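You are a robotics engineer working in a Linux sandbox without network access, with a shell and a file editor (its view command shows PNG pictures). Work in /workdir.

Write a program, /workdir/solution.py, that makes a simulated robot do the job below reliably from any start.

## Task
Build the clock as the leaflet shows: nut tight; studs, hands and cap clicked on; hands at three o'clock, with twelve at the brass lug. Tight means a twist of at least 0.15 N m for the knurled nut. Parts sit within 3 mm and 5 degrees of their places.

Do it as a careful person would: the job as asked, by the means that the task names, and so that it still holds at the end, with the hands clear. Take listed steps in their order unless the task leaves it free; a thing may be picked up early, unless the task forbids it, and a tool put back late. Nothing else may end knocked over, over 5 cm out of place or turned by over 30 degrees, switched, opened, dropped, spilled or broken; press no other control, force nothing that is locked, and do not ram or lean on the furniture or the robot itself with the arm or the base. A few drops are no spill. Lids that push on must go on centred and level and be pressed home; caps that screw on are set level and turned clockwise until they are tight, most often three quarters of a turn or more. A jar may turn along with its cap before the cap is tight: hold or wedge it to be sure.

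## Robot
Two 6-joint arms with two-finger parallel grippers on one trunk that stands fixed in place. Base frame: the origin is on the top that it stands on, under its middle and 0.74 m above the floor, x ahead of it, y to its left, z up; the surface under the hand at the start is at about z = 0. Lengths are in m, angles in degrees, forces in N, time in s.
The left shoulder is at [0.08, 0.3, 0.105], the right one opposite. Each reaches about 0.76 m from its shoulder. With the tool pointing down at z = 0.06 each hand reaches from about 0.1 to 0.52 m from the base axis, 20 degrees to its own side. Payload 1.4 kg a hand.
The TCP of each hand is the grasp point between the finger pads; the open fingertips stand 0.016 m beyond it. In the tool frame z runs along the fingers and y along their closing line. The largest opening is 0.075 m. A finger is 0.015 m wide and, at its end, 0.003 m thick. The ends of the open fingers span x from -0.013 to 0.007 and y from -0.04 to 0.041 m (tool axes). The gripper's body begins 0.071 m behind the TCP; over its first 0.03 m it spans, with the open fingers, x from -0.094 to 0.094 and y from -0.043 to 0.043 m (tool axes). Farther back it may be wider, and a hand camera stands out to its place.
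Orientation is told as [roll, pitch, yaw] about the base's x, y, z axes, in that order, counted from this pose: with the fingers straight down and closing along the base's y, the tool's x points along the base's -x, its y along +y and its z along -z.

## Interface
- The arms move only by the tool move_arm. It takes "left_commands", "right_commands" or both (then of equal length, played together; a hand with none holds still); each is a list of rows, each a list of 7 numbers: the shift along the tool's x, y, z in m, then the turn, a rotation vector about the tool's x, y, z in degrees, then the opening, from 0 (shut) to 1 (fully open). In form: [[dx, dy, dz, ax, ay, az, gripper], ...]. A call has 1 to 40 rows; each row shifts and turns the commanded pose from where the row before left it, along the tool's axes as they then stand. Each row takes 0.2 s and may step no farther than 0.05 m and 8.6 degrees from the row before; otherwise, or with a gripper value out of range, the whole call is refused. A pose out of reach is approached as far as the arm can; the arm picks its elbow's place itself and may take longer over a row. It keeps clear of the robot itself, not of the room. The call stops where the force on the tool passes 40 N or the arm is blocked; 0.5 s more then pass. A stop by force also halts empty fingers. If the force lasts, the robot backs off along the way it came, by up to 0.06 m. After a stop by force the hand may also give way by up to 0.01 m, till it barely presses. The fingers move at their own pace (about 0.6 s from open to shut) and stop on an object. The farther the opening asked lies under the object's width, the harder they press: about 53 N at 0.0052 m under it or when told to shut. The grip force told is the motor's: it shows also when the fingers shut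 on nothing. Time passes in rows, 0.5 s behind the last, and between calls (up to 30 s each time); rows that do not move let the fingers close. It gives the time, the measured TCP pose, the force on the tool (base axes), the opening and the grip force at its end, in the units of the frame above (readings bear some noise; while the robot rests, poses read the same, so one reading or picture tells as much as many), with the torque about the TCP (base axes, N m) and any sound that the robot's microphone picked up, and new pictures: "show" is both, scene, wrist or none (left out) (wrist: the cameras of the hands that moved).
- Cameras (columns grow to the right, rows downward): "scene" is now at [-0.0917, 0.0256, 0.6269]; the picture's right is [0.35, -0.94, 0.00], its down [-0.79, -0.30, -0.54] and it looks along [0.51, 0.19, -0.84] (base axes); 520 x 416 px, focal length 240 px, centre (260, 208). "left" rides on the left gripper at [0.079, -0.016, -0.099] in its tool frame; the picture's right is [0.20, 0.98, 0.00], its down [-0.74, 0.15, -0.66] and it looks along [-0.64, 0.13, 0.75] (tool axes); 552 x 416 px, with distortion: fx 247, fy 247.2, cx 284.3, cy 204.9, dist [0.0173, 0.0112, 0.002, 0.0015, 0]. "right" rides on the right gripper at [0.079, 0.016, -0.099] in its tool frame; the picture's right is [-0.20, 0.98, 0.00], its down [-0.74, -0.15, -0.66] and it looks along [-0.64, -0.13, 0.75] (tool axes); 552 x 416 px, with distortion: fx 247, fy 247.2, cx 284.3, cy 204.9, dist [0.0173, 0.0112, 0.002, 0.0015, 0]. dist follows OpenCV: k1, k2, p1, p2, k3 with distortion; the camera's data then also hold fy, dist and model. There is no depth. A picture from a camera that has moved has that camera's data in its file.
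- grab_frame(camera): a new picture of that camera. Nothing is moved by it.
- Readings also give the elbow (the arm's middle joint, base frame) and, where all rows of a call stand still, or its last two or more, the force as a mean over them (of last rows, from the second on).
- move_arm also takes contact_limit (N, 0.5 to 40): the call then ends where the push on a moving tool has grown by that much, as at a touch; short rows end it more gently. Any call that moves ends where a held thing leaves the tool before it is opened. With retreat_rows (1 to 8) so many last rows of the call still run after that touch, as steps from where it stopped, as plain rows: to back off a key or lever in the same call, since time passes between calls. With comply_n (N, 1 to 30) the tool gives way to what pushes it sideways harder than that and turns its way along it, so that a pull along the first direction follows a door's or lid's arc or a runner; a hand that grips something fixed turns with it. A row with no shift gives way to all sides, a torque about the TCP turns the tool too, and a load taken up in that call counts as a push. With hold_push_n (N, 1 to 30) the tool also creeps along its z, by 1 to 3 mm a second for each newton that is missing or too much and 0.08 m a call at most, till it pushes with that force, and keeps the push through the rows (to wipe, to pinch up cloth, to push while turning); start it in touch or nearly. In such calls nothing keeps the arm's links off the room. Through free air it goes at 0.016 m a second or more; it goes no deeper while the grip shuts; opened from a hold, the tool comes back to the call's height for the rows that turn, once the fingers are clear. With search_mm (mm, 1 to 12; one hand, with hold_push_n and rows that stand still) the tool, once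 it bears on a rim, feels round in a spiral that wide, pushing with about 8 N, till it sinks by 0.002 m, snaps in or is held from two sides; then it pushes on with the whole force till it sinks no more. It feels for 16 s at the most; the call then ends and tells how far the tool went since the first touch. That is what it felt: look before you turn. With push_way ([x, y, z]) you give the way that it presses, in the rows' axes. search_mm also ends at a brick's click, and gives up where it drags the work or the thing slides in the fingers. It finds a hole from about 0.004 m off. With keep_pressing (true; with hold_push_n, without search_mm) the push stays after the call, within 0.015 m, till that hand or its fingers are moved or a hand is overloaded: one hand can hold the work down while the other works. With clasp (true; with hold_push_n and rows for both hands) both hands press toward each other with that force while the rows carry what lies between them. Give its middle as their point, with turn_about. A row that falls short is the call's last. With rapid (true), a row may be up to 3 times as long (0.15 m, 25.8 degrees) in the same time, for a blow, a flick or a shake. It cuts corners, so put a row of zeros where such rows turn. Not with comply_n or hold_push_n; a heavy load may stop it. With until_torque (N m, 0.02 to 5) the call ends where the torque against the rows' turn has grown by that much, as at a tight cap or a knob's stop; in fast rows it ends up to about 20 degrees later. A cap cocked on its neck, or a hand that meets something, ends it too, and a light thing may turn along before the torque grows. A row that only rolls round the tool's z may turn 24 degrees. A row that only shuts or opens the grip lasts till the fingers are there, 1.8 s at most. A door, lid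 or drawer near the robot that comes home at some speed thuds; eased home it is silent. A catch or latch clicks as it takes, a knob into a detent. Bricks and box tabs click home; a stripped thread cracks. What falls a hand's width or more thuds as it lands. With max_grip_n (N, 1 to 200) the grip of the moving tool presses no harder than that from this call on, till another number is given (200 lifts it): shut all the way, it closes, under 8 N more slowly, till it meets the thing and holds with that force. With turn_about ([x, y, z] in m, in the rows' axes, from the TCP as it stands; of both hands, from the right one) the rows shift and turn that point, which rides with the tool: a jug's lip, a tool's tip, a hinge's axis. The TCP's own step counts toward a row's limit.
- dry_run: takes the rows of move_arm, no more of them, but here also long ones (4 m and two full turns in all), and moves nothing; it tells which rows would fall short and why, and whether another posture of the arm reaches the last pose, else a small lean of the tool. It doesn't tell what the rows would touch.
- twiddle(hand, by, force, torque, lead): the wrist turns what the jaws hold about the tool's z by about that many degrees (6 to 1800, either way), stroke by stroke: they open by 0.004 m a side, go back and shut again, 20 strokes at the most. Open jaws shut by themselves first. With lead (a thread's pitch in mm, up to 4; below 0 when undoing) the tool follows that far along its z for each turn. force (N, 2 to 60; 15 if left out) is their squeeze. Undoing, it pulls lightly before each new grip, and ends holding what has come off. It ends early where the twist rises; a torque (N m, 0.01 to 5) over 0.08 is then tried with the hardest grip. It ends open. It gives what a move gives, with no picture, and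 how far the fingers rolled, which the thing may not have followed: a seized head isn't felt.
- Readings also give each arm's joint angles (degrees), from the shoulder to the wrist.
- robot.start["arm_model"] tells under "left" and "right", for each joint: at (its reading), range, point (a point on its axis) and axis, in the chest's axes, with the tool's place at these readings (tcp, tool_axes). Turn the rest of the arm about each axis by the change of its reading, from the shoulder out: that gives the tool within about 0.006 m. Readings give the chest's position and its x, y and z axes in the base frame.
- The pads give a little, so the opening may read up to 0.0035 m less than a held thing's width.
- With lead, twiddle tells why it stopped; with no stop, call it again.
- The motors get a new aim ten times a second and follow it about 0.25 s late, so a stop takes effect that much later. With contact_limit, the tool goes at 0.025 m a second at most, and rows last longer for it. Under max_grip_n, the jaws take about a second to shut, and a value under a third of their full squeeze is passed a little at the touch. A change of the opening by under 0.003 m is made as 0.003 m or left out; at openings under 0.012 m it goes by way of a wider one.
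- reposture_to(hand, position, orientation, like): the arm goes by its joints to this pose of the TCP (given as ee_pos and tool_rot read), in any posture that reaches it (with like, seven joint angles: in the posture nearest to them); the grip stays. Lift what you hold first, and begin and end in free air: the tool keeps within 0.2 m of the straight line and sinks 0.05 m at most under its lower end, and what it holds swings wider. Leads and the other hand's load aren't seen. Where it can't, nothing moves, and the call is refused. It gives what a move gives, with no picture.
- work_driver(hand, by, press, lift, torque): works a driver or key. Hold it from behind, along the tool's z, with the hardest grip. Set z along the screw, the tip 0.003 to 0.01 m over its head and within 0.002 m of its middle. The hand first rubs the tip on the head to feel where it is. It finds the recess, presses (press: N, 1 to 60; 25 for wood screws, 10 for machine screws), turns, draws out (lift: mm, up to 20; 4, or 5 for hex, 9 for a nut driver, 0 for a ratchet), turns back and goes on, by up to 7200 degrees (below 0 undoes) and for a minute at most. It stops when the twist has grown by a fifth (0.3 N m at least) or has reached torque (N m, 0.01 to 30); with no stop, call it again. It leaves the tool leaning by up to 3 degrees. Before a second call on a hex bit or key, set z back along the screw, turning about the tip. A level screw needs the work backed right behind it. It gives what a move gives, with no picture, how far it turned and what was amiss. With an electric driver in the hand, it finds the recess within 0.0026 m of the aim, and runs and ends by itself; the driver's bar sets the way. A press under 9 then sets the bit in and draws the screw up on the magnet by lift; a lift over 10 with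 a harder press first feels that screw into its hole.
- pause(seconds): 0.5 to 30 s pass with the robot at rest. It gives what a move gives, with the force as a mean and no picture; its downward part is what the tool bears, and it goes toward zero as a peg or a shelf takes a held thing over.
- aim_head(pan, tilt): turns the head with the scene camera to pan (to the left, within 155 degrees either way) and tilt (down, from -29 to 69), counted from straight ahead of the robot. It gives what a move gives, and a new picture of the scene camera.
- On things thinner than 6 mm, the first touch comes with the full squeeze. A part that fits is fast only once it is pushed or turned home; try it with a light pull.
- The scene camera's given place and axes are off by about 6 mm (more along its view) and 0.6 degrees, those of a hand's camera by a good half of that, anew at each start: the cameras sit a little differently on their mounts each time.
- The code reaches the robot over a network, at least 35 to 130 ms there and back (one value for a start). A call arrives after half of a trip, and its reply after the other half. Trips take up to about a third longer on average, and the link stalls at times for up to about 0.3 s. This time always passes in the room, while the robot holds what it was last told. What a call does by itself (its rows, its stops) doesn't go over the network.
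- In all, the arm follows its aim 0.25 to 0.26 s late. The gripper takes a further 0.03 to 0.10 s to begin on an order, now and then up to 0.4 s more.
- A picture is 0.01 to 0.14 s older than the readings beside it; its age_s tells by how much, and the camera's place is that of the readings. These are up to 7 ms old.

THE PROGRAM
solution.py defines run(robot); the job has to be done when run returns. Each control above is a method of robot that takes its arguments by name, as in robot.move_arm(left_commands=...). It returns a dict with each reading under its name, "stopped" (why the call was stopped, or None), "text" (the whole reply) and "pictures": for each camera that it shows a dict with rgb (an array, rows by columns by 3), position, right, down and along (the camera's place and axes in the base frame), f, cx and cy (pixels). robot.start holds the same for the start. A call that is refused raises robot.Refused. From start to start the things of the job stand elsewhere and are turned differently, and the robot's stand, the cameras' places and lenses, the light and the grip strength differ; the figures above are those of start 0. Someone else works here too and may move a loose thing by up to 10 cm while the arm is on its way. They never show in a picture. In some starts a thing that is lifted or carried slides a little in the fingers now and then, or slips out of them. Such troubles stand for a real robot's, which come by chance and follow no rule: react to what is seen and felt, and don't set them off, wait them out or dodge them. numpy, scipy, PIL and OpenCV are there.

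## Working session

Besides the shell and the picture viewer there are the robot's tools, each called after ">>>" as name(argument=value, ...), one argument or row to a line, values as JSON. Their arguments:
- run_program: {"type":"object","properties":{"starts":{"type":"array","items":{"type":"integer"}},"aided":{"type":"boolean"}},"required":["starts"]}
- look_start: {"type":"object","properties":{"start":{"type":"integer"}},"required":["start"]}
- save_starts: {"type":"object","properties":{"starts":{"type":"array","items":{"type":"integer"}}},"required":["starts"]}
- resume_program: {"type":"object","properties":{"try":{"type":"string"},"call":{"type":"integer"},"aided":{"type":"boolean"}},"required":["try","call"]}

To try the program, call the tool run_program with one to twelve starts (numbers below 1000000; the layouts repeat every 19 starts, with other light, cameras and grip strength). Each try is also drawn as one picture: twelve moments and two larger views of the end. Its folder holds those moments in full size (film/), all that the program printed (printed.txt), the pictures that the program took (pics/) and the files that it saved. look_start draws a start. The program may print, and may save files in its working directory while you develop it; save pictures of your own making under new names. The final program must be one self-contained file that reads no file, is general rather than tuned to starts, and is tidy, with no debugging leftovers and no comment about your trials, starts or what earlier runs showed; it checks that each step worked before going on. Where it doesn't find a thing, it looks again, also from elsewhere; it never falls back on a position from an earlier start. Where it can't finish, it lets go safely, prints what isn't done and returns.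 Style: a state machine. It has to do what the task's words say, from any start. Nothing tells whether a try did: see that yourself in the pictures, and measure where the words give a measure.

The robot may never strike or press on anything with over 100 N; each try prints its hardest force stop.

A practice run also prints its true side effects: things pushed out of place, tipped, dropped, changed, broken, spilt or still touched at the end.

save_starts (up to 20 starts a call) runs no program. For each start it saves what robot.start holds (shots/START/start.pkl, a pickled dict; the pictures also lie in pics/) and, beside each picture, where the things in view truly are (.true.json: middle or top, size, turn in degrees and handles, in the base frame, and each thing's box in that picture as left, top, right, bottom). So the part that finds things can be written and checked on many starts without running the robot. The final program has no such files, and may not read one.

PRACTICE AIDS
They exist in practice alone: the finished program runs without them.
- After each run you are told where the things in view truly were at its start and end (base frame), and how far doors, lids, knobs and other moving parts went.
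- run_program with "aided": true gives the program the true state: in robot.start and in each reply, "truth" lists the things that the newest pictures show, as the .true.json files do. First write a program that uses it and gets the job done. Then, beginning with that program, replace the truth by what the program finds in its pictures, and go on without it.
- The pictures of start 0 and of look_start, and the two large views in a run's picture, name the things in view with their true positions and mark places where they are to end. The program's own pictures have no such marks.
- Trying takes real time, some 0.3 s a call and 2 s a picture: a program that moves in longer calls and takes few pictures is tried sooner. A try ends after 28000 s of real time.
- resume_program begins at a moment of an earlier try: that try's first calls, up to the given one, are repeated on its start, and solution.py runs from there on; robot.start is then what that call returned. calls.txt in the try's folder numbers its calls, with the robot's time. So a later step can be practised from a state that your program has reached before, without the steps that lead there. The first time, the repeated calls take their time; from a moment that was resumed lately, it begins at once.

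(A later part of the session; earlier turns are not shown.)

>>> run_program(
  starts=[130,131,132,133,134,135,136,137,138,139,140,141],
)

```text
start 130: the program ran to its end; ended at 991 s after 689 calls; force stops 0; side effects: none; picture: runs/059_start130/film.png
truly, at the start (base frame, m): clock movement middle [0.417, -0.027, 0.027], turned 163.0 degrees; poured clock face middle [0.372, 0.354, 0.034], turned -61.0 degrees; washer middle [0.268, -0.036, 0.018], turned -60.0 degrees; knurled nut middle [0.298, -0.088, 0.019], turned -60.0 degrees; hour stud middle [0.161, -0.09, 0.022], turned -60.0 degrees; hour stud middle [0.183, -0.128, 0.022], turned -60.0 degrees; hour stud middle [0.205, -0.166, 0.022], turned -60.0 degrees; hour stud middle [0.226, -0.205, 0.022], turned -60.0 degrees; hour hand middle [0.237, -0.062, 0.019], turned -60.0 degrees; minute hand middle [0.243, -0.153, 0.019], turned 30.0 degrees; drying puck middle [0.372, 0.354, 0.015], turned -81.0 degrees; clock case middle [0.357, 0.15, 0.021], turned -90.0 degrees; long frame rail middle [0.332, 0.505, 0.011], turned 0.0 degrees; peg board middle [0.247, -0.117, 0.01], turned -60.0 degrees; short frame rail middle [0.332, 0.554, 0.011], turned 0.0 degrees; clock leaflet middle [0.62, 0.068, 0.133], turned -92.0 degrees
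truly, at the end (base frame, m): poured clock face middle [0.338, 0.152, 0.03], turned -91.0 degrees; washer middle [0.338, 0.152, 0.035], turned -33.0 degrees; knurled nut middle [0.337, 0.152, 0.04], turned 32.0 degrees; hour stud middle [0.401, 0.15, 0.04], turned -8.0 degrees; hour stud middle [0.336, 0.087, 0.04], turned 36.0 degrees; hour stud middle [0.273, 0.153, 0.04], turned -7.0 degrees; hour stud middle [0.338, 0.215, 0.04], turned 23.0 degrees; hour hand middle [0.337, 0.135, 0.048], turned -91.0 degrees; minute hand middle [0.367, 0.151, 0.054], turned -91.0 degrees; centre cap middle [0.337, 0.152, 0.063], turned 11.0 degrees; short frame rail middle [0.332, 0.554, 0.011], turned 0.0 degrees; long frame rail middle [0.332, 0.505, 0.011], turned 0.0 degrees; long frame rail middle [0.332, 0.603, 0.011], turned 0.0 degrees; peg board middle [0.247, -0.117, 0.01], turned -60.0 degrees; short frame rail middle [0.332, 0.652, 0.011], turned 0.0 degrees; drying puck middle [0.371, 0.35, 0.015], turned -80.0 degrees
The clock is built.

start 131: the program ran to its end; ended at 1174 s after 772 calls; force stops 0; side effects: none; picture: runs/059_start131/film.png
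truly, at the start (base frame, m): clock movement middle [0.405, -0.12, 0.027], turned -138.0 degrees; poured clock face middle [0.265, 0.317, 0.034], turned -78.0 degrees; washer middle [0.317, -0.104, 0.018], turned -91.0 degrees; knurled nut middle [0.316, -0.164, 0.019], turned -91.0 degrees; hour hand middle [0.277, -0.111, 0.019], turned -91.0 degrees; minute hand middle [0.236, -0.193, 0.019], turned -1.0 degrees; long frame rail middle [0.332, 0.455, 0.011], turned 0.0 degrees; clock leaflet middle [0.608, 0.203, 0.133], turned -102.0 degrees; peg board middle [0.258, -0.163, 0.01], turned -91.0 degrees; clock case middle [0.357, 0.1, 0.021], turned -90.0 degrees; short frame rail middle [0.332, 0.504, 0.011], turned 0.0 degrees; long frame rail middle [0.332, 0.553, 0.011], turned 0.0 degrees; short frame rail middle [0.332, 0.602, 0.011], turned 0.0 degrees
truly, at the end (base frame, m): poured clock face middle [0.337, 0.102, 0.03], turned -91.0 degrees; washer middle [0.337, 0.102, 0.035], turned 3.0 degrees; knurled nut middle [0.336, 0.102, 0.04], turned -25.0 degrees; hour stud middle [0.401, 0.1, 0.04], turned -51.0 degrees; hour stud middle [0.336, 0.038, 0.04], turned -137.0 degrees; hour stud middle [0.273, 0.103, 0.04], turned -28.0 degrees; hour stud middle [0.338, 0.166, 0.04], turned 32.0 degrees; hour hand middle [0.336, 0.085, 0.048], turned -90.0 degrees; minute hand middle [0.366, 0.101, 0.054], turned -92.0 degrees; centre cap middle [0.336, 0.102, 0.063], turned -11.0 degrees; peg board middle [0.257, -0.163, 0.01], turned -91.0 degrees; long frame rail middle [0.332, 0.553, 0.011], turned 0.0 degrees; short frame rail middle [0.332, 0.504, 0.011], turned 0.0 degrees; long frame rail middle [0.332, 0.455, 0.011], turned 0.0 degrees; short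 frame rail middle [0.332, 0.602, 0.011], turned 0.0 degrees; drying puck middle [0.265, 0.316, 0.015], turned -98.0 degrees
Setback: the movement is not to be found.
The clock is built.

start 132: the program ran to its end; ended at 917 s after 655 calls; force stops 0; side effects: none; picture: runs/059_start132/film.png
truly, at the start (base frame, m): clock movement middle [0.394, -0.043, 0.027], turned 42.0 degrees; poured clock face middle [0.246, 0.358, 0.034], turned -64.0 degrees; washer middle [0.234, -0.012, 0.018], turned -105.0 degrees; knurled nut middle [0.218, -0.07, 0.019], turned -105.0 degrees; hour stud middle [0.085, -0.102, 0.022], turned -105.0 degrees; hour hand middle [0.194, -0.008, 0.019], turned -105.0 degrees; minute hand middle [0.133, -0.078, 0.019], turned -15.0 degrees; clock case middle [0.307, 0.15, 0.021], turned -90.0 degrees; clock leaflet middle [0.582, 0.173, 0.133], turned -94.0 degrees; long frame rail middle [0.282, 0.505, 0.011], turned 0.0 degrees; short frame rail middle [0.282, 0.554, 0.011], turned 0.0 degrees; long frame rail middle [0.282, 0.603, 0.011], turned 0.0 degrees; peg board middle [0.162, -0.054, 0.01], turned -105.0 degrees; short frame rail middle [0.282, 0.652, 0.011], turned 0.0 degrees
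truly, at the end (base frame, m): poured clock face middle [0.286, 0.152, 0.03], turned -92.0 degrees; washer middle [0.286, 0.152, 0.035], turned -77.0 degrees; knurled nut middle [0.286, 0.152, 0.04], turned -76.0 degrees; hour stud middle [0.35, 0.15, 0.04], turned -55.0 degrees; hour stud middle [0.285, 0.088, 0.04], turned -68.0 degrees; hour stud middle [0.222, 0.154, 0.04], turned -168.0 degrees; hour stud middle [0.288, 0.216, 0.04], turned -115.0 degrees; hour hand middle [0.286, 0.135, 0.048], turned -92.0 degrees; minute hand middle [0.316, 0.151, 0.054], turned -92.0 degrees; centre cap middle [0.286, 0.152, 0.063], turned 9.0 degrees; long frame rail middle [0.282, 0.505, 0.011], turned 0.0 degrees; short frame rail middle [0.282, 0.554, 0.011], turned 0.0 degrees; long frame rail middle [0.282, 0.603, 0.011], turned 0.0 degrees; short frame rail middle [0.282, 0.652, 0.011], turned 0.0 degrees; drying puck middle [0.247, 0.356, 0.015], turned -84.0 degrees; peg board middle [0.161, -0.054, 0.01], turned -105.0 degrees
The clock is built.

start 133: the program ran to its end; ended at 1166 s after 569 calls; force stops 0; side effects: none; picture: runs/059_start133/film.png
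truly, at the start (base frame, m): clock movement middle [0.394, -0.02, 0.027], turned 31.0 degrees; poured clock face middle [0.239, 0.381, 0.034], turned -89.0 degrees; washer middle [0.23, -0.026, 0.018], turned -65.0 degrees; knurled nut middle [0.255, -0.08, 0.019], turned -65.0 degrees; hour stud middle [0.119, -0.072, 0.022], turned -65.0 degrees; hour stud middle [0.137, -0.111, 0.022], turned -65.0 degrees; hour stud middle [0.156, -0.151, 0.022], turned -65.0 degrees; hour stud middle [0.175, -0.191, 0.022], turned -65.0 degrees; hour hand middle [0.197, -0.049, 0.019], turned -65.0 degrees; minute hand middle [0.196, -0.141, 0.019], turned 25.0 degrees; clock case middle [0.307, 0.15, 0.021], turned -90.0 degrees; clock leaflet middle [0.614, 0.157, 0.133], turned -88.0 degrees; long frame rail middle [0.282, 0.505, 0.011], turned 0.0 degrees; peg board middle [0.202, -0.105, 0.01], turned -65.0 degrees; short frame rail middle [0.282, 0.554, 0.011], turned 0.0 degrees; long frame rail middle [0.282, 0.603, 0.011], turned 0.0 degrees
truly, at the end (base frame, m): clock movement middle [0.283, 0.15, 0.037], turned -90.0 degrees; poured clock face middle [0.287, 0.151, 0.03], turned -90.0 degrees; washer middle [0.287, 0.151, 0.036], turned -36.0 degrees; knurled nut middle [0.255, -0.08, 0.019], turned -65.0 degrees; hour stud middle [0.137, -0.111, 0.022], turned -65.0 degrees; hour stud middle [0.175, -0.191, 0.022], turned -65.0 degrees; hour hand middle [0.197, -0.049, 0.019], turned -65.0 degrees; minute hand middle [0.196, -0.141, 0.019], turned 25.0 degrees; centre cap middle [0.281, -0.135, 0.021], turned -65.0 degrees; long frame rail middle [0.282, 0.505, 0.011], turned 0.0 degrees; short frame rail middle [0.282, 0.554, 0.011], turned 0.0 degrees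; long frame rail middle [0.282, 0.603, 0.011], turned 0.0 degrees; drying puck middle [0.239, 0.381, 0.015], turned -108.0 degrees; short frame rail middle [0.282, 0.652, 0.011], turned 0.0 degrees; peg board middle [0.202, -0.105, 0.01], turned -65.0 degrees; back board middle [0.282, 0.83, 0.016], turned -90.0 degrees
Setback: the movement is not where it lay.
Setback: the washer does not sit at its place.
Setback: the washer is not to be found.
Setback: the washer is not to be found.
Setback: the washer is not to be found.
Setback: the washer is not to be found.
Setback: the washer is not to be found.
Setback: the washer is not to be found.
Setback: the washer is not to be found.
Setback: the washer is not to be found.
Setback: the washer is not to be found.
Setback: the washer is not to be found.
Setback: the washer is not to be found.
Not fitted: washer, nut, stud at 12, stud at 3, stud at 6, stud at 9, hour hand, minute hand, cap.
What went wrong: the washer does not sit at its place; the washer is not to be found.

start 134: the program ran to its end; ended at 891 s after 621 calls; force stops 0; side effects: none; picture: runs/059_start134/film.png
truly, at the start (base frame, m): clock movement middle [0.462, -0.032, 0.027], turned 131.0 degrees; poured clock face middle [0.325, 0.348, 0.034], turned -82.0 degrees; washer middle [0.358, 0.006, 0.018], turned -83.0 degrees; knurled nut middle [0.365, -0.054, 0.019], turned -83.0 degrees; hour hand middle [0.319, -0.006, 0.019], turned -83.0 degrees; minute hand middle [0.289, -0.093, 0.019], turned 7.0 degrees; centre cap middle [0.372, -0.113, 0.021], turned -83.0 degrees; drying puck middle [0.325, 0.348, 0.015], turned -102.0 degrees; clock case middle [0.357, 0.15, 0.021], turned -90.0 degrees; long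 frame rail middle [0.332, 0.505, 0.011], turned 0.0 degrees; peg board middle [0.307, -0.06, 0.01], turned -83.0 degrees; short frame rail middle [0.332, 0.554, 0.011], turned 0.0 degrees; clock leaflet middle [0.676, 0.197, 0.133], turned -91.0 degrees; long frame rail middle [0.332, 0.603, 0.011], turned 0.0 degrees; short frame rail middle [0.332, 0.652, 0.011], turned 0.0 degrees
truly, at the end (base frame, m): poured clock face middle [0.337, 0.152, 0.03], turned -92.0 degrees; washer middle [0.336, 0.151, 0.035], turned -70.0 degrees; knurled nut middle [0.337, 0.152, 0.04], turned 20.0 degrees; hour stud middle [0.401, 0.15, 0.04], turned -47.0 degrees; hour stud middle [0.336, 0.088, 0.04], turned -59.0 degrees; hour stud middle [0.273, 0.153, 0.04], turned -22.0 degrees; hour stud middle [0.338, 0.216, 0.04], turned 71.0 degrees; hour hand middle [0.337, 0.135, 0.048], turned -91.0 degrees; minute hand middle [0.367, 0.151, 0.054], turned -91.0 degrees; centre cap middle [0.337, 0.152, 0.063], turned -11.0 degrees; long frame rail middle [0.332, 0.505, 0.011], turned 0.0 degrees; short frame rail middle [0.332, 0.554, 0.011], turned 0.0 degrees; long frame rail middle [0.332, 0.603, 0.011], turned 0.0 degrees; short frame rail middle [0.332, 0.652, 0.011], turned 0.0 degrees; drying puck middle [0.325, 0.348, 0.015], turned -102.0 degrees; peg board middle [0.306, -0.06, 0.01], turned -84.0 degrees
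The clock is built.

start 135: the program ran to its end; ended at 956 s after 639 calls; force stops 0; side effects: none; picture: runs/059_start135/film.png
truly, at the start (base frame, m): clock movement middle [0.462, -0.09, 0.027], turned -168.0 degrees; poured clock face middle [0.338, 0.364, 0.034], turned -79.0 degrees; washer middle [0.311, 0.012, 0.018], turned -97.0 degrees; knurled nut middle [0.304, -0.048, 0.019], turned -97.0 degrees; hour stud middle [0.187, -0.011, 0.022], turned -97.0 degrees; hour stud middle [0.182, -0.055, 0.022], turned -97.0 degrees; hour stud middle [0.176, -0.098, 0.022], turned -97.0 degrees; hour hand middle [0.27, 0.01, 0.019], turned -97.0 degrees; minute hand middle [0.22, -0.068, 0.019], turned -7.0 degrees; drying puck middle [0.338, 0.364, 0.015], turned -99.0 degrees; clock case middle [0.357, 0.15, 0.021], turned -90.0 degrees; clock leaflet middle [0.621, 0.205, 0.133], turned -81.0 degrees; long frame rail middle [0.332, 0.505, 0.011], turned 0.0 degrees; short frame rail middle [0.332, 0.554, 0.011], turned 0.0 degrees; peg board middle [0.245, -0.04, 0.01], turned -97.0 degrees; long frame rail middle [0.332, 0.603, 0.011], turned 0.0 degrees
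truly, at the end (base frame, m): poured clock face middle [0.337, 0.152, 0.03], turned -91.0 degrees; washer middle [0.337, 0.152, 0.035], turned -75.0 degrees; knurled nut middle [0.337, 0.152, 0.04], turned -31.0 degrees; hour stud middle [0.401, 0.15, 0.04], turned -56.0 degrees; hour stud middle [0.336, 0.088, 0.04], turned -66.0 degrees; hour stud middle [0.273, 0.153, 0.04], turned -61.0 degrees; hour stud middle [0.338, 0.216, 0.04], turned -39.0 degrees; hour hand middle [0.337, 0.135, 0.048], turned -91.0 degrees; minute hand middle [0.367, 0.151, 0.054], turned -91.0 degrees; centre cap middle [0.337, 0.152, 0.063], turned -17.0 degrees; short frame rail middle [0.332, 0.554, 0.011], turned 0.0 degrees; long frame rail middle [0.332, 0.505, 0.011], turned 0.0 degrees; long frame rail middle [0.332, 0.603, 0.011], turned 0.0 degrees; short frame rail middle [0.332, 0.652, 0.011], turned 0.0 degrees; drying puck middle [0.338, 0.363, 0.015], turned -99.0 degrees; peg board middle [0.245, -0.04, 0.01], turned -97.0 degrees
The clock is built.

start 136: the program ran to its end; ended at 1136 s after 805 calls; force stops 0; side effects: none; picture: runs/059_start136/film.png
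truly, at the start (base frame, m): clock movement middle [0.494, 0.043, 0.027], turned -174.0 degrees; poured clock face middle [0.22, 0.31, 0.034], turned -79.0 degrees; washer middle [0.462, -0.066, 0.018], turned -92.0 degrees; knurled nut middle [0.459, -0.126, 0.019], turned -92.0 degrees; hour stud middle [0.337, -0.187, 0.022], turned -92.0 degrees; hour hand middle [0.421, -0.071, 0.019], turned -92.0 degrees; minute hand middle [0.378, -0.153, 0.019], turned -2.0 degrees; centre cap middle [0.457, -0.186, 0.021], turned -92.0 degrees; long frame rail middle [0.332, 0.455, 0.011], turned 0.0 degrees; peg board middle [0.401, -0.124, 0.01], turned -92.0 degrees; clock case middle [0.357, 0.1, 0.021], turned -90.0 degrees; short frame rail middle [0.332, 0.504, 0.011], turned 0.0 degrees; long frame rail middle [0.332, 0.553, 0.011], turned 0.0 degrees; short frame rail middle [0.332, 0.602, 0.011], turned 0.0 degrees; clock leaflet middle [0.649, 0.026, 0.133], turned -91.0 degrees
truly, at the end (base frame, m): poured clock face middle [0.337, 0.102, 0.03], turned -91.0 degrees; washer middle [0.337, 0.102, 0.035], turned 55.0 degrees; knurled nut middle [0.338, 0.101, 0.04], turned -116.0 degrees; hour stud middle [0.402, 0.1, 0.04], turned 5.0 degrees; hour stud middle [0.337, 0.037, 0.04], turned -54.0 degrees; hour stud middle [0.274, 0.102, 0.04], turned -47.0 degrees; hour stud middle [0.339, 0.165, 0.04], turned -22.0 degrees; hour hand middle [0.337, 0.084, 0.048], turned -91.0 degrees; minute hand middle [0.368, 0.101, 0.054], turned -90.0 degrees; centre cap middle [0.338, 0.101, 0.063], turned -62.0 degrees; long frame rail middle [0.332, 0.553, 0.011], turned 0.0 degrees; short frame rail middle [0.332, 0.504, 0.011], turned 0.0 degrees; short frame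 rail middle [0.332, 0.602, 0.011], turned 0.0 degrees; long frame rail middle [0.332, 0.455, 0.011], turned 0.0 degrees; drying puck middle [0.219, 0.31, 0.015], turned -99.0 degrees; peg board middle [0.398, -0.122, 0.01], turned -93.0 degrees
The clock is built.

start 137: the program ran to its end; ended at 952 s after 645 calls; force stops 0; side effects: none; picture: runs/059_start137/film.png
truly, at the start (base frame, m): clock movement middle [0.384, -0.111, 0.027], turned -22.0 degrees; poured clock face middle [0.326, 0.346, 0.034], turned -90.0 degrees; washer middle [0.261, -0.038, 0.018], turned -119.0 degrees; knurled nut middle [0.231, -0.091, 0.019], turned -119.0 degrees; hour stud middle [0.159, 0.025, 0.022], turned -119.0 degrees; hour stud middle [0.137, -0.013, 0.022], turned -119.0 degrees; hour stud middle [0.116, -0.051, 0.022], turned -119.0 degrees; hour stud middle [0.095, -0.09, 0.022], turned -119.0 degrees; hour hand middle [0.222, -0.025, 0.019], turned -119.0 degrees; minute hand middle [0.147, -0.078, 0.019], turned -29.0 degrees; drying puck middle [0.326, 0.346, 0.015], turned -110.0 degrees; clock case middle [0.357, 0.15, 0.021], turned -90.0 degrees; long frame rail middle [0.332, 0.505, 0.011], turned 0.0 degrees; clock leaflet middle [0.623, 0.175, 0.133], turned -74.0 degrees; short frame rail middle [0.332, 0.554, 0.011], turned 0.0 degrees; long frame rail middle [0.332, 0.603, 0.011], turned 0.0 degrees
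truly, at the end (base frame, m): poured clock face middle [0.336, 0.152, 0.03], turned -91.0 degrees; washer middle [0.337, 0.153, 0.035], turned -95.0 degrees; knurled nut middle [0.337, 0.152, 0.04], turned -97.0 degrees; hour stud middle [0.401, 0.15, 0.04], turned -73.0 degrees; hour stud middle [0.335, 0.088, 0.04], turned -80.0 degrees; hour stud middle [0.273, 0.153, 0.04], turned -68.0 degrees; hour stud middle [0.338, 0.216, 0.04], turned -140.0 degrees; hour hand middle [0.336, 0.135, 0.048], turned -93.0 degrees; minute hand middle [0.367, 0.151, 0.054], turned -91.0 degrees; centre cap middle [0.337, 0.152, 0.063], turned 17.0 degrees; short frame rail middle [0.332, 0.554, 0.011], turned 0.0 degrees; long frame rail middle [0.332, 0.505, 0.011], turned 0.0 degrees; long frame rail middle [0.332, 0.603, 0.011], turned 0.0 degrees; short frame rail middle [0.332, 0.652, 0.011], turned 0.0 degrees; drying puck middle [0.326, 0.346, 0.015], turned -110.0 degrees; peg board middle [0.179, -0.062, 0.01], turned -119.0 degrees
The clock is built.

start 138: the program ran to its end; ended at 912 s after 618 calls; force stops 0; side effects: none; picture: runs/059_start138/film.png
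truly, at the start (base frame, m): clock movement middle [0.492, -0.046, 0.027], turned 103.0 degrees; poured clock face middle [0.242, 0.386, 0.034], turned -89.0 degrees; washer middle [0.312, 0.004, 0.018], turned -100.0 degrees; knurled nut middle [0.302, -0.055, 0.019], turned -100.0 degrees; hour hand middle [0.272, 0.004, 0.019], turned -100.0 degrees; minute hand middle [0.218, -0.071, 0.019], turned -10.0 degrees; clock case middle [0.357, 0.15, 0.021], turned -90.0 degrees; long frame rail middle [0.332, 0.505, 0.011], turned 0.0 degrees; clock leaflet middle [0.659, 0.202, 0.133], turned -88.0 degrees; short frame rail middle [0.332, 0.554, 0.011], turned 0.0 degrees; peg board middle [0.244, -0.045, 0.01], turned -100.0 degrees; long frame rail middle [0.332, 0.603, 0.011], turned 0.0 degrees; short frame rail middle [0.332, 0.652, 0.011], turned 0.0 degrees
truly, at the end (base frame, m): poured clock face middle [0.338, 0.151, 0.03], turned -91.0 degrees; washer middle [0.338, 0.15, 0.035], turned -81.0 degrees; knurled nut middle [0.338, 0.151, 0.04], turned -77.0 degrees; hour stud middle [0.402, 0.15, 0.04], turned -59.0 degrees; hour stud middle [0.338, 0.087, 0.04], turned -69.0 degrees; hour stud middle [0.274, 0.151, 0.04], turned -62.0 degrees; hour stud middle [0.339, 0.215, 0.04], turned -43.0 degrees; hour hand middle [0.338, 0.134, 0.048], turned -91.0 degrees; minute hand middle [0.368, 0.15, 0.054], turned -91.0 degrees; centre cap middle [0.338, 0.151, 0.063], turned 37.0 degrees; drying puck middle [0.242, 0.385, 0.015], turned -109.0 degrees; long frame rail middle [0.332, 0.505, 0.011], turned 0.0 degrees; short frame rail middle [0.332, 0.554, 0.011], turned 0.0 degrees; long frame rail middle [0.332, 0.603, 0.011], turned 0.0 degrees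; short frame rail middle [0.332, 0.652, 0.011], turned 0.0 degrees; peg board middle [0.243, -0.044, 0.01], turned -100.0 degrees
The clock is built.

start 139: the program ran to its end; ended at 1033 s after 746 calls; force stops 0; side effects: none; picture: runs/059_start139/film.png
truly, at the start (base frame, m): clock movement middle [0.467, -0.094, 0.027], turned -7.0 degrees; poured clock face middle [0.386, 0.338, 0.034], turned -80.0 degrees; washer middle [0.274, -0.035, 0.018], turned -82.0 degrees; knurled nut middle [0.282, -0.095, 0.019], turned -82.0 degrees; hour hand middle [0.235, -0.047, 0.019], turned -82.0 degrees; minute hand middle [0.207, -0.135, 0.019], turned 8.0 degrees; drying puck middle [0.386, 0.338, 0.015], turned -100.0 degrees; clock case middle [0.357, 0.15, 0.021], turned -90.0 degrees; long frame rail middle [0.332, 0.505, 0.011], turned 0.0 degrees; short frame rail middle [0.332, 0.554, 0.011], turned 0.0 degrees; peg board middle [0.224, -0.102, 0.01], turned -82.0 degrees; clock leaflet middle [0.617, 0.073, 0.133], turned -90.0 degrees; long frame rail middle [0.332, 0.603, 0.011], turned 0.0 degrees; short frame rail middle [0.332, 0.652, 0.011], turned 0.0 degrees
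truly, at the end (base frame, m): poured clock face middle [0.336, 0.152, 0.03], turned -91.0 degrees; washer middle [0.337, 0.153, 0.035], turned -45.0 degrees; knurled nut middle [0.336, 0.152, 0.04], turned 1.0 degrees; hour stud middle [0.401, 0.15, 0.04], turned -32.0 degrees; hour stud middle [0.335, 0.088, 0.04], turned -48.0 degrees; hour stud middle [0.273, 0.153, 0.04], turned 5.0 degrees; hour stud middle [0.338, 0.216, 0.04], turned -15.0 degrees; hour hand middle [0.336, 0.135, 0.048], turned -93.0 degrees; minute hand middle [0.366, 0.151, 0.054], turned -92.0 degrees; centre cap middle [0.336, 0.152, 0.063], turned 3.0 degrees; short frame rail middle [0.332, 0.554, 0.011], turned 0.0 degrees; long frame rail middle [0.332, 0.505, 0.011], turned 0.0 degrees; long frame rail middle [0.332, 0.603, 0.011], turned 0.0 degrees; short frame rail middle [0.332, 0.652, 0.011], turned 0.0 degrees; peg board middle [0.223, -0.102, 0.01], turned -82.0 degrees; drying puck middle [0.385, 0.333, 0.015], turned -99.0 degrees
Setback: the minute hand is not where it lay.
The clock is built.

start 140: the program ran to its end; ended at 1215 s after 805 calls; force stops 0; side effects: none; picture: runs/059_start140/film.png
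truly, at the start (base frame, m): clock movement middle [0.408, -0.195, 0.027], turned -5.0 degrees; poured clock face middle [0.22, 0.245, 0.034], turned -78.0 degrees; washer middle [0.314, -0.177, 0.018], turned -117.0 degrees; knurled nut middle [0.287, -0.231, 0.019], turned -117.0 degrees; hour hand middle [0.275, -0.166, 0.019], turned -117.0 degrees; minute hand middle [0.202, -0.222, 0.019], turned -27.0 degrees; long frame rail middle [0.282, 0.405, 0.011], turned 0.0 degrees; clock leaflet middle [0.529, 0.122, 0.133], turned -90.0 degrees; peg board middle [0.235, -0.205, 0.01], turned -117.0 degrees; short frame rail middle [0.282, 0.454, 0.011], turned 0.0 degrees; long frame rail middle [0.282, 0.503, 0.011], turned 0.0 degrees; clock case middle [0.307, 0.05, 0.021], turned -90.0 degrees; short frame rail middle [0.282, 0.552, 0.011], turned 0.0 degrees
truly, at the end (base frame, m): poured clock face middle [0.287, 0.052, 0.03], turned -91.0 degrees; washer middle [0.287, 0.052, 0.035], turned -57.0 degrees; knurled nut middle [0.287, 0.051, 0.04], turned -50.0 degrees; hour stud middle [0.286, -0.013, 0.04], turned 9.0 degrees; hour stud middle [0.223, 0.053, 0.04], turned -29.0 degrees; hour stud middle [0.288, 0.115, 0.04], turned 12.0 degrees; hour hand middle [0.287, 0.034, 0.048], turned -92.0 degrees; minute hand middle [0.317, 0.051, 0.054], turned -91.0 degrees; centre cap middle [0.287, 0.051, 0.063], turned -20.0 degrees; peg board middle [0.234, -0.204, 0.01], turned -117.0 degrees; short frame rail middle [0.282, 0.552, 0.011], turned 0.0 degrees; long frame rail middle [0.282, 0.503, 0.011], turned 0.0 degrees; short frame rail middle [0.282, 0.454, 0.011], turned 0.0 degrees; long frame rail middle [0.282, 0.405, 0.011], turned 0.0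 degrees; back board middle [0.282, 0.73, 0.016], turned -90.0 degrees; drying puck middle [0.22, 0.245, 0.015], turned -98.0 degrees
The clock is built.

start 141: the program ran to its end; ended at 1088 s after 737 calls; force stops 0; side effects: none; picture: runs/059_start141/film.png
truly, at the start (base frame, m): clock movement middle [0.478, -0.108, 0.027], turned -165.0 degrees; poured clock face middle [0.219, 0.314, 0.034], turned -91.0 degrees; washer middle [0.316, -0.089, 0.018], turned -96.0 degrees; knurled nut middle [0.31, -0.149, 0.019], turned -96.0 degrees; hour stud middle [0.183, -0.201, 0.022], turned -96.0 degrees; hour hand middle [0.276, -0.092, 0.019], turned -96.0 degrees; minute hand middle [0.227, -0.17, 0.019], turned -6.0 degrees; clock leaflet middle [0.569, 0.187, 0.133], turned -102.0 degrees; long frame rail middle [0.282, 0.455, 0.011], turned 0.0 degrees; peg board middle [0.252, -0.142, 0.01], turned -96.0 degrees; clock case middle [0.307, 0.1, 0.021], turned -90.0 degrees; short frame rail middle [0.282, 0.504, 0.011], turned 0.0 degrees; long frame rail middle [0.282, 0.553, 0.011], turned 0.0 degrees; short frame rail middle [0.282, 0.602, 0.011], turned 0.0 degrees
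truly, at the end (base frame, m): poured clock face middle [0.287, 0.102, 0.03], turned -91.0 degrees; washer middle [0.287, 0.102, 0.035], turned 178.0 degrees; knurled nut middle [0.287, 0.102, 0.04], turned -42.0 degrees; hour stud middle [0.351, 0.1, 0.04], turned -60.0 degrees; hour stud middle [0.285, 0.038, 0.04], turned -42.0 degrees; hour stud middle [0.223, 0.103, 0.04], turned 33.0 degrees; hour stud middle [0.288, 0.166, 0.04], turned 15.0 degrees; hour hand middle [0.286, 0.085, 0.048], turned -91.0 degrees; minute hand middle [0.317, 0.102, 0.054], turned -91.0 degrees; centre cap middle [0.287, 0.102, 0.063], turned -22.0 degrees; long frame rail middle [0.282, 0.553, 0.011], turned 0.0 degrees; short frame rail middle [0.282, 0.504, 0.011], turned 0.0 degrees; long frame rail middle [0.282, 0.455, 0.011], turned 0.0 degrees; short frame rail middle [0.282, 0.602, 0.011], turned 0.0 degrees; peg board middle [0.251, -0.142, 0.01], turned -96.0 degrees; drying puck middle [0.219, 0.312, 0.015], turned -110.0 degrees
The clock is built.
```

```bash
cd /workdir && ls runs/059_start133/pics | wc -l; ls runs/059_start133/pics | grep png | head -70 | tr '\n' ' '; echo; sed -n 95,150p runs/059_start133/calls.txt | tr '\n' ';'; cat dev/mont.py; cat dev/ends.py; ls runs/059_start133
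```

```text
400
000_left.png 000_right.png 000_scene.png 004_scene.png 007_left.png 009_left.png 012_left.png 014_left.png 018_right.png 021_right.png 024_right.png 026_right.png 029_right.png 034_left.png 036_left.png 040_right.png 047_scene.png 050_left.png 055_right.png 065_right.png 068_right.png 086_left.png 097_left.png 103_left.png 106_left.png 110_left.png 113_left.png 116_left.png 125_left.png 128_left.png 132_right.png 142_left.png 147_left.png 150_left.png 154_left.png 157_left.png 165_left.png 167_left.png 175_left.png 182_left.png 185_left.png 188_left.png 194_left.png 206_left.png 209_left.png 211_left.png 216_left.png 218_left.png 221_left.png 223_left.png 225_left.png 227_left.png 230_left.png 232_left.png 235_right.png 237_right.png 241_left.png 243_left.png 245_left.png 249_right.png 255_left.png 257_left.png 259_left.png 262_left.png 264_left.png 266_left.png 268_left.png 270_left.png 274_right.png 276_right.png 
95 187.2 s grab_frame;96 188.4 s move_arm;97 189.9 s move_arm;98 191.3 s move_arm;99 192.1 s move_arm;100 193.3 s move_arm;101 194.3 s move_arm;102 195.5 s move_arm;103 195.6 s grab_frame;104 199.0 s move_arm;105 199.1 s grab_frame;106 206.7 s move_arm;107 215.4 s move_arm;108 215.5 s grab_frame;109 217.3 s move_arm;110 219.1 s move_arm;111 219.9 s move_arm;112 222.0 s move_arm;113 223.4 s move_arm;114 225.8 s move_arm;115 230.1 s move_arm;116 236.0 s move_arm;117 236.1 s grab_frame;118 237.1 s move_arm;119 237.9 s move_arm;120 238.8 s move_arm;121 239.6 s move_arm;122 239.7 s grab_frame;123 240.6 s move_arm;124 241.4 s move_arm;125 241.5 s grab_frame;126 242.4 s move_arm;127 243.2 s move_arm;128 243.3 s grab_frame;129 244.3 s move_arm;130 245.1 s move_arm;131 245.2 s grab_frame;132 246.7 s move_arm;133 248.1 s move_arm;134 250.8 s move_arm;135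 252.0 s move_arm;136 260.1 s move_arm;137 261.8 s move_arm;138 261.9 s grab_frame;139 265.7 s move_arm;140 265.9 s grab_frame;141 267.1 s move_arm;142 269.0 s move_arm;143 270.0 s move_arm;144 270.8 s move_arm;145 271.6 s move_arm;146 272.5 s move_arm;147 273.3 s move_arm;148 273.4 s grab_frame;149 274.4 s move_arm;150 275.3 s move_arm;import sys,cv2,numpy as np
def mont(files,out,cols=2,scale=1.5,rot=True,crop=None):
    ims=[]
    for f in files:
        im=cv2.imread(f)
        if crop: im=im[crop[1]:crop[3],crop[0]:crop[2]]
        if rot and 'scene' not in f: im=im[::-1,::-1].copy()
        im=cv2.resize(im,None,fx=scale,fy=scale,interpolation=cv2.INTER_CUBIC)
        cv2.putText(im,f.split('/')[-1],(5,15),0,0.5,(0,255,255),1)
        ims.append(im)
    h=max(i.shape[0] for i in ims); w=max(i.shape[1] for i in ims)
    ims=[cv2.copyMakeBorder(i,0,h-i.shape[0],0,w-i.shape[1],0) for i in ims]
    while len(ims)%cols: ims.append(np.zeros_like(ims[0]))
    cv2.imwrite(out,np.vstack([np.hstack(ims[i:i+cols]) for i in range(0,len(ims),cols)]))
if __name__=='__main__':
    import argparse
    a=argparse.ArgumentParser(); a.add_argument('out'); a.add_argument('files',nargs='+'); a.add_argument('-c',type=int,default=2); a.add_argument('-s',type=float,default=1.5); a.add_argument('-n',action='store_true'); a.add_argument('--crop',type=int,nargs=4)
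    a=a.parse_args(); mont(a.files,a.out,a.c,a.s,not a.n,a.crop)
import sys,glob
from PIL import Image,ImageDraw
ds=sorted(glob.glob('/workdir/runs/%s_start*'%sys.argv[1]))
W,H=440,330
im=Image.new('RGB',(W*4,H*((len(ds)+3)//4)))
for i,d in enumerate(ds):
    ps=sorted(glob.glob(d+'/pics/*_left.png'),key=lambda p:int(p.split('/')[-1].split('_')[0]))
    p=Image.open(ps[-1]).convert('RGB').crop((110,0,460,262)).resize((W,H),Image.LANCZOS)
    ImageDraw.Draw(p).text((4,4),d.split('/')[-1],fill=(255,0,0))
    im.paste(p,(W*(i%4),H*(i//4)))
im.save('/tmp/ends_%s.png'%sys.argv[1])
calls.txt
film
film.png
pics
printed.txt
solution.py
```

View /workdir/runs/059_start133/film.png

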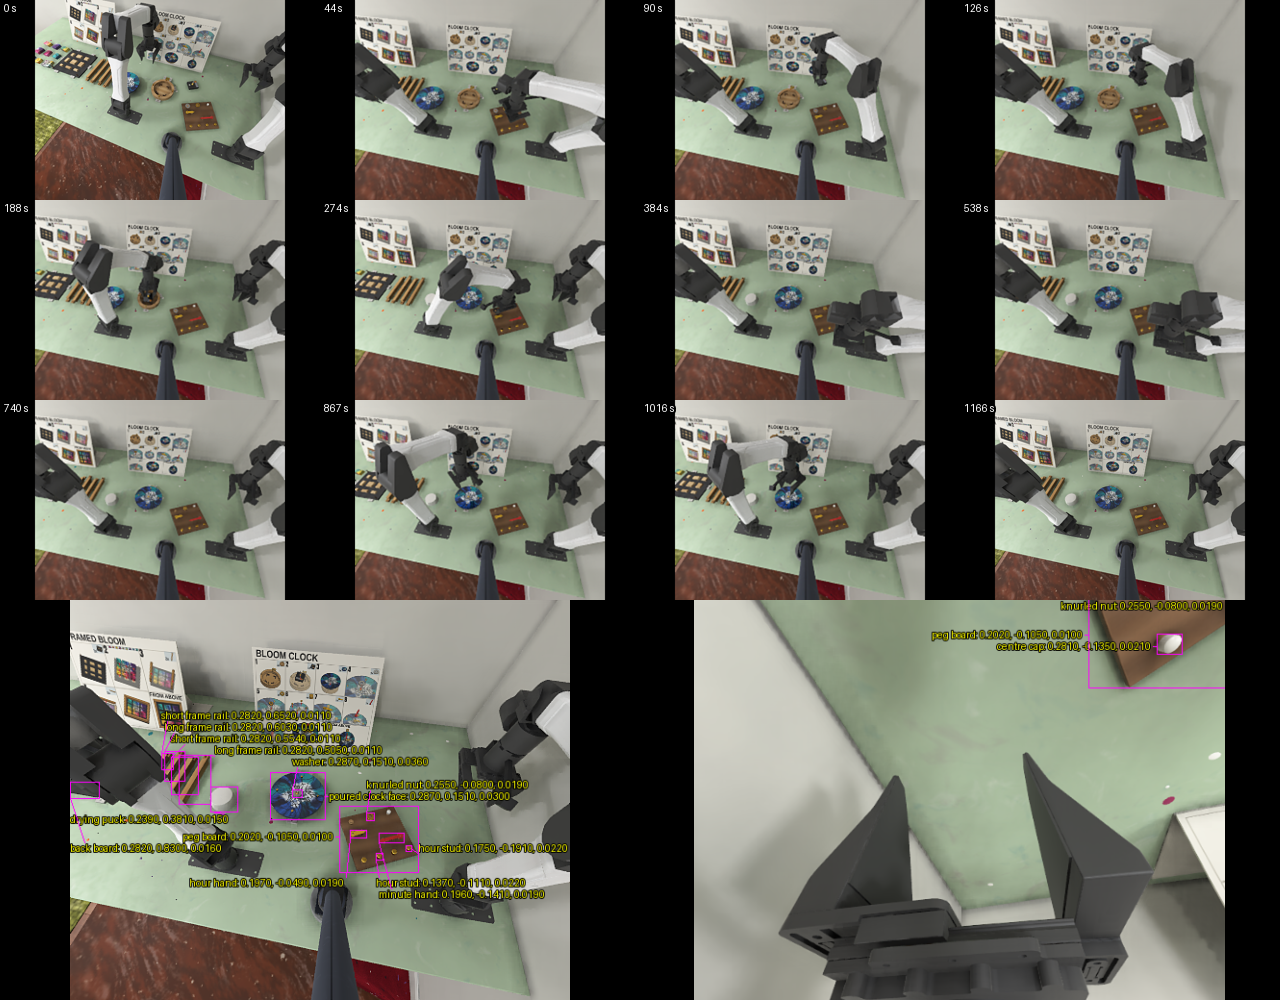

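```bash
cd /workdir && sed -n 150,200p runs/059_start133/calls.txt | tr '\n' ';'; P=runs/059_start133/pics; python dev/mont.py /tmp/m.png $P/185_left.png $P/188_left.png $P/194_left.png $P/206_left.png $P/209_left.png $P/211_left.png $P/216_left.png $P/218_left.png $P/221_left.png -c 3 -s 2 --crop 170 30 390 220; python dev/ends.py 059; sed -n '/^def coverage/,/^def [a-z_]*(.*$/p' src/*.py | head -40; grep -n "washer" src/c_models.py src/b_vision.py src/c_survey.py
```

```text
150 275.3 s move_arm;151 276.1 s move_arm;152 276.9 s move_arm;153 277.8 s move_arm;154 277.9 s grab_frame;155 280.1 s move_arm;156 281.3 s move_arm;157 281.4 s grab_frame;158 282.7 s move_arm;159 286.4 s move_arm;160 286.5 s grab_frame;161 287.6 s move_arm;162 288.4 s move_arm;163 289.6 s move_arm;164 290.4 s move_arm;165 290.6 s grab_frame;166 291.7 s move_arm;167 293.1 s move_arm;168 293.9 s move_arm;169 295.3 s move_arm;170 296.1 s move_arm;171 297.8 s move_arm;172 299.0 s move_arm;173 299.8 s move_arm;174 301.2 s move_arm;175 302.2 s move_arm;176 303.3 s move_arm;177 303.4 s grab_frame;178 306.7 s move_arm;179 306.8 s grab_frame;180 312.9 s move_arm;181 313.1 s grab_frame;182 313.9 s move_arm;183 315.1 s move_arm;184 316.4 s move_arm;185 319.6 s move_arm;186 319.7 s grab_frame;187 321.3 s move_arm;188 321.4 s grab_frame;189 325.5 s move_arm;190 325.6 s grab_frame;191 332.9 s move_arm;192 333.0 s grab_frame;193 336.8 s move_arm;194 336.9 s grab_frame;195 340.8 s move_arm;196 340.9 s grab_frame;197 344.6 s move_arm;198 344.8 s grab_frame;199 347.7 s move_arm;200 347.8 s grab_frame;def coverage(picture, solids, pose):
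    """How much of what is in view of a model of one paint has that paint's colour."""
    mask = np.zeros((picture.height, picture.width), np.uint8)
    for solid in placed(solids, pose):
        fill(mask, silhouette(picture, solid.corners)[1], 1)
    shown = (cv2.erode(mask, np.ones((3, 3), np.uint8)) > 0) & ~cover_mask(picture)
    return float(colour_mask(picture, solids[0].paint)[shown].sum() / max(shown.sum(), 30))


def find_part(picture, name, ground, around, radius):
src/c_models.py:97:    'washer': Part(WASHER, 28, -3, at(-60, 58.8, 16), at(0, 0, FACE_TOP), (29, 18, 11), 8),
src/c_models.py:143:    solids += seated('washer') + (seated('nut') or spindle(0, 37 if 'washer' in fitted else FACE_TOP))
```

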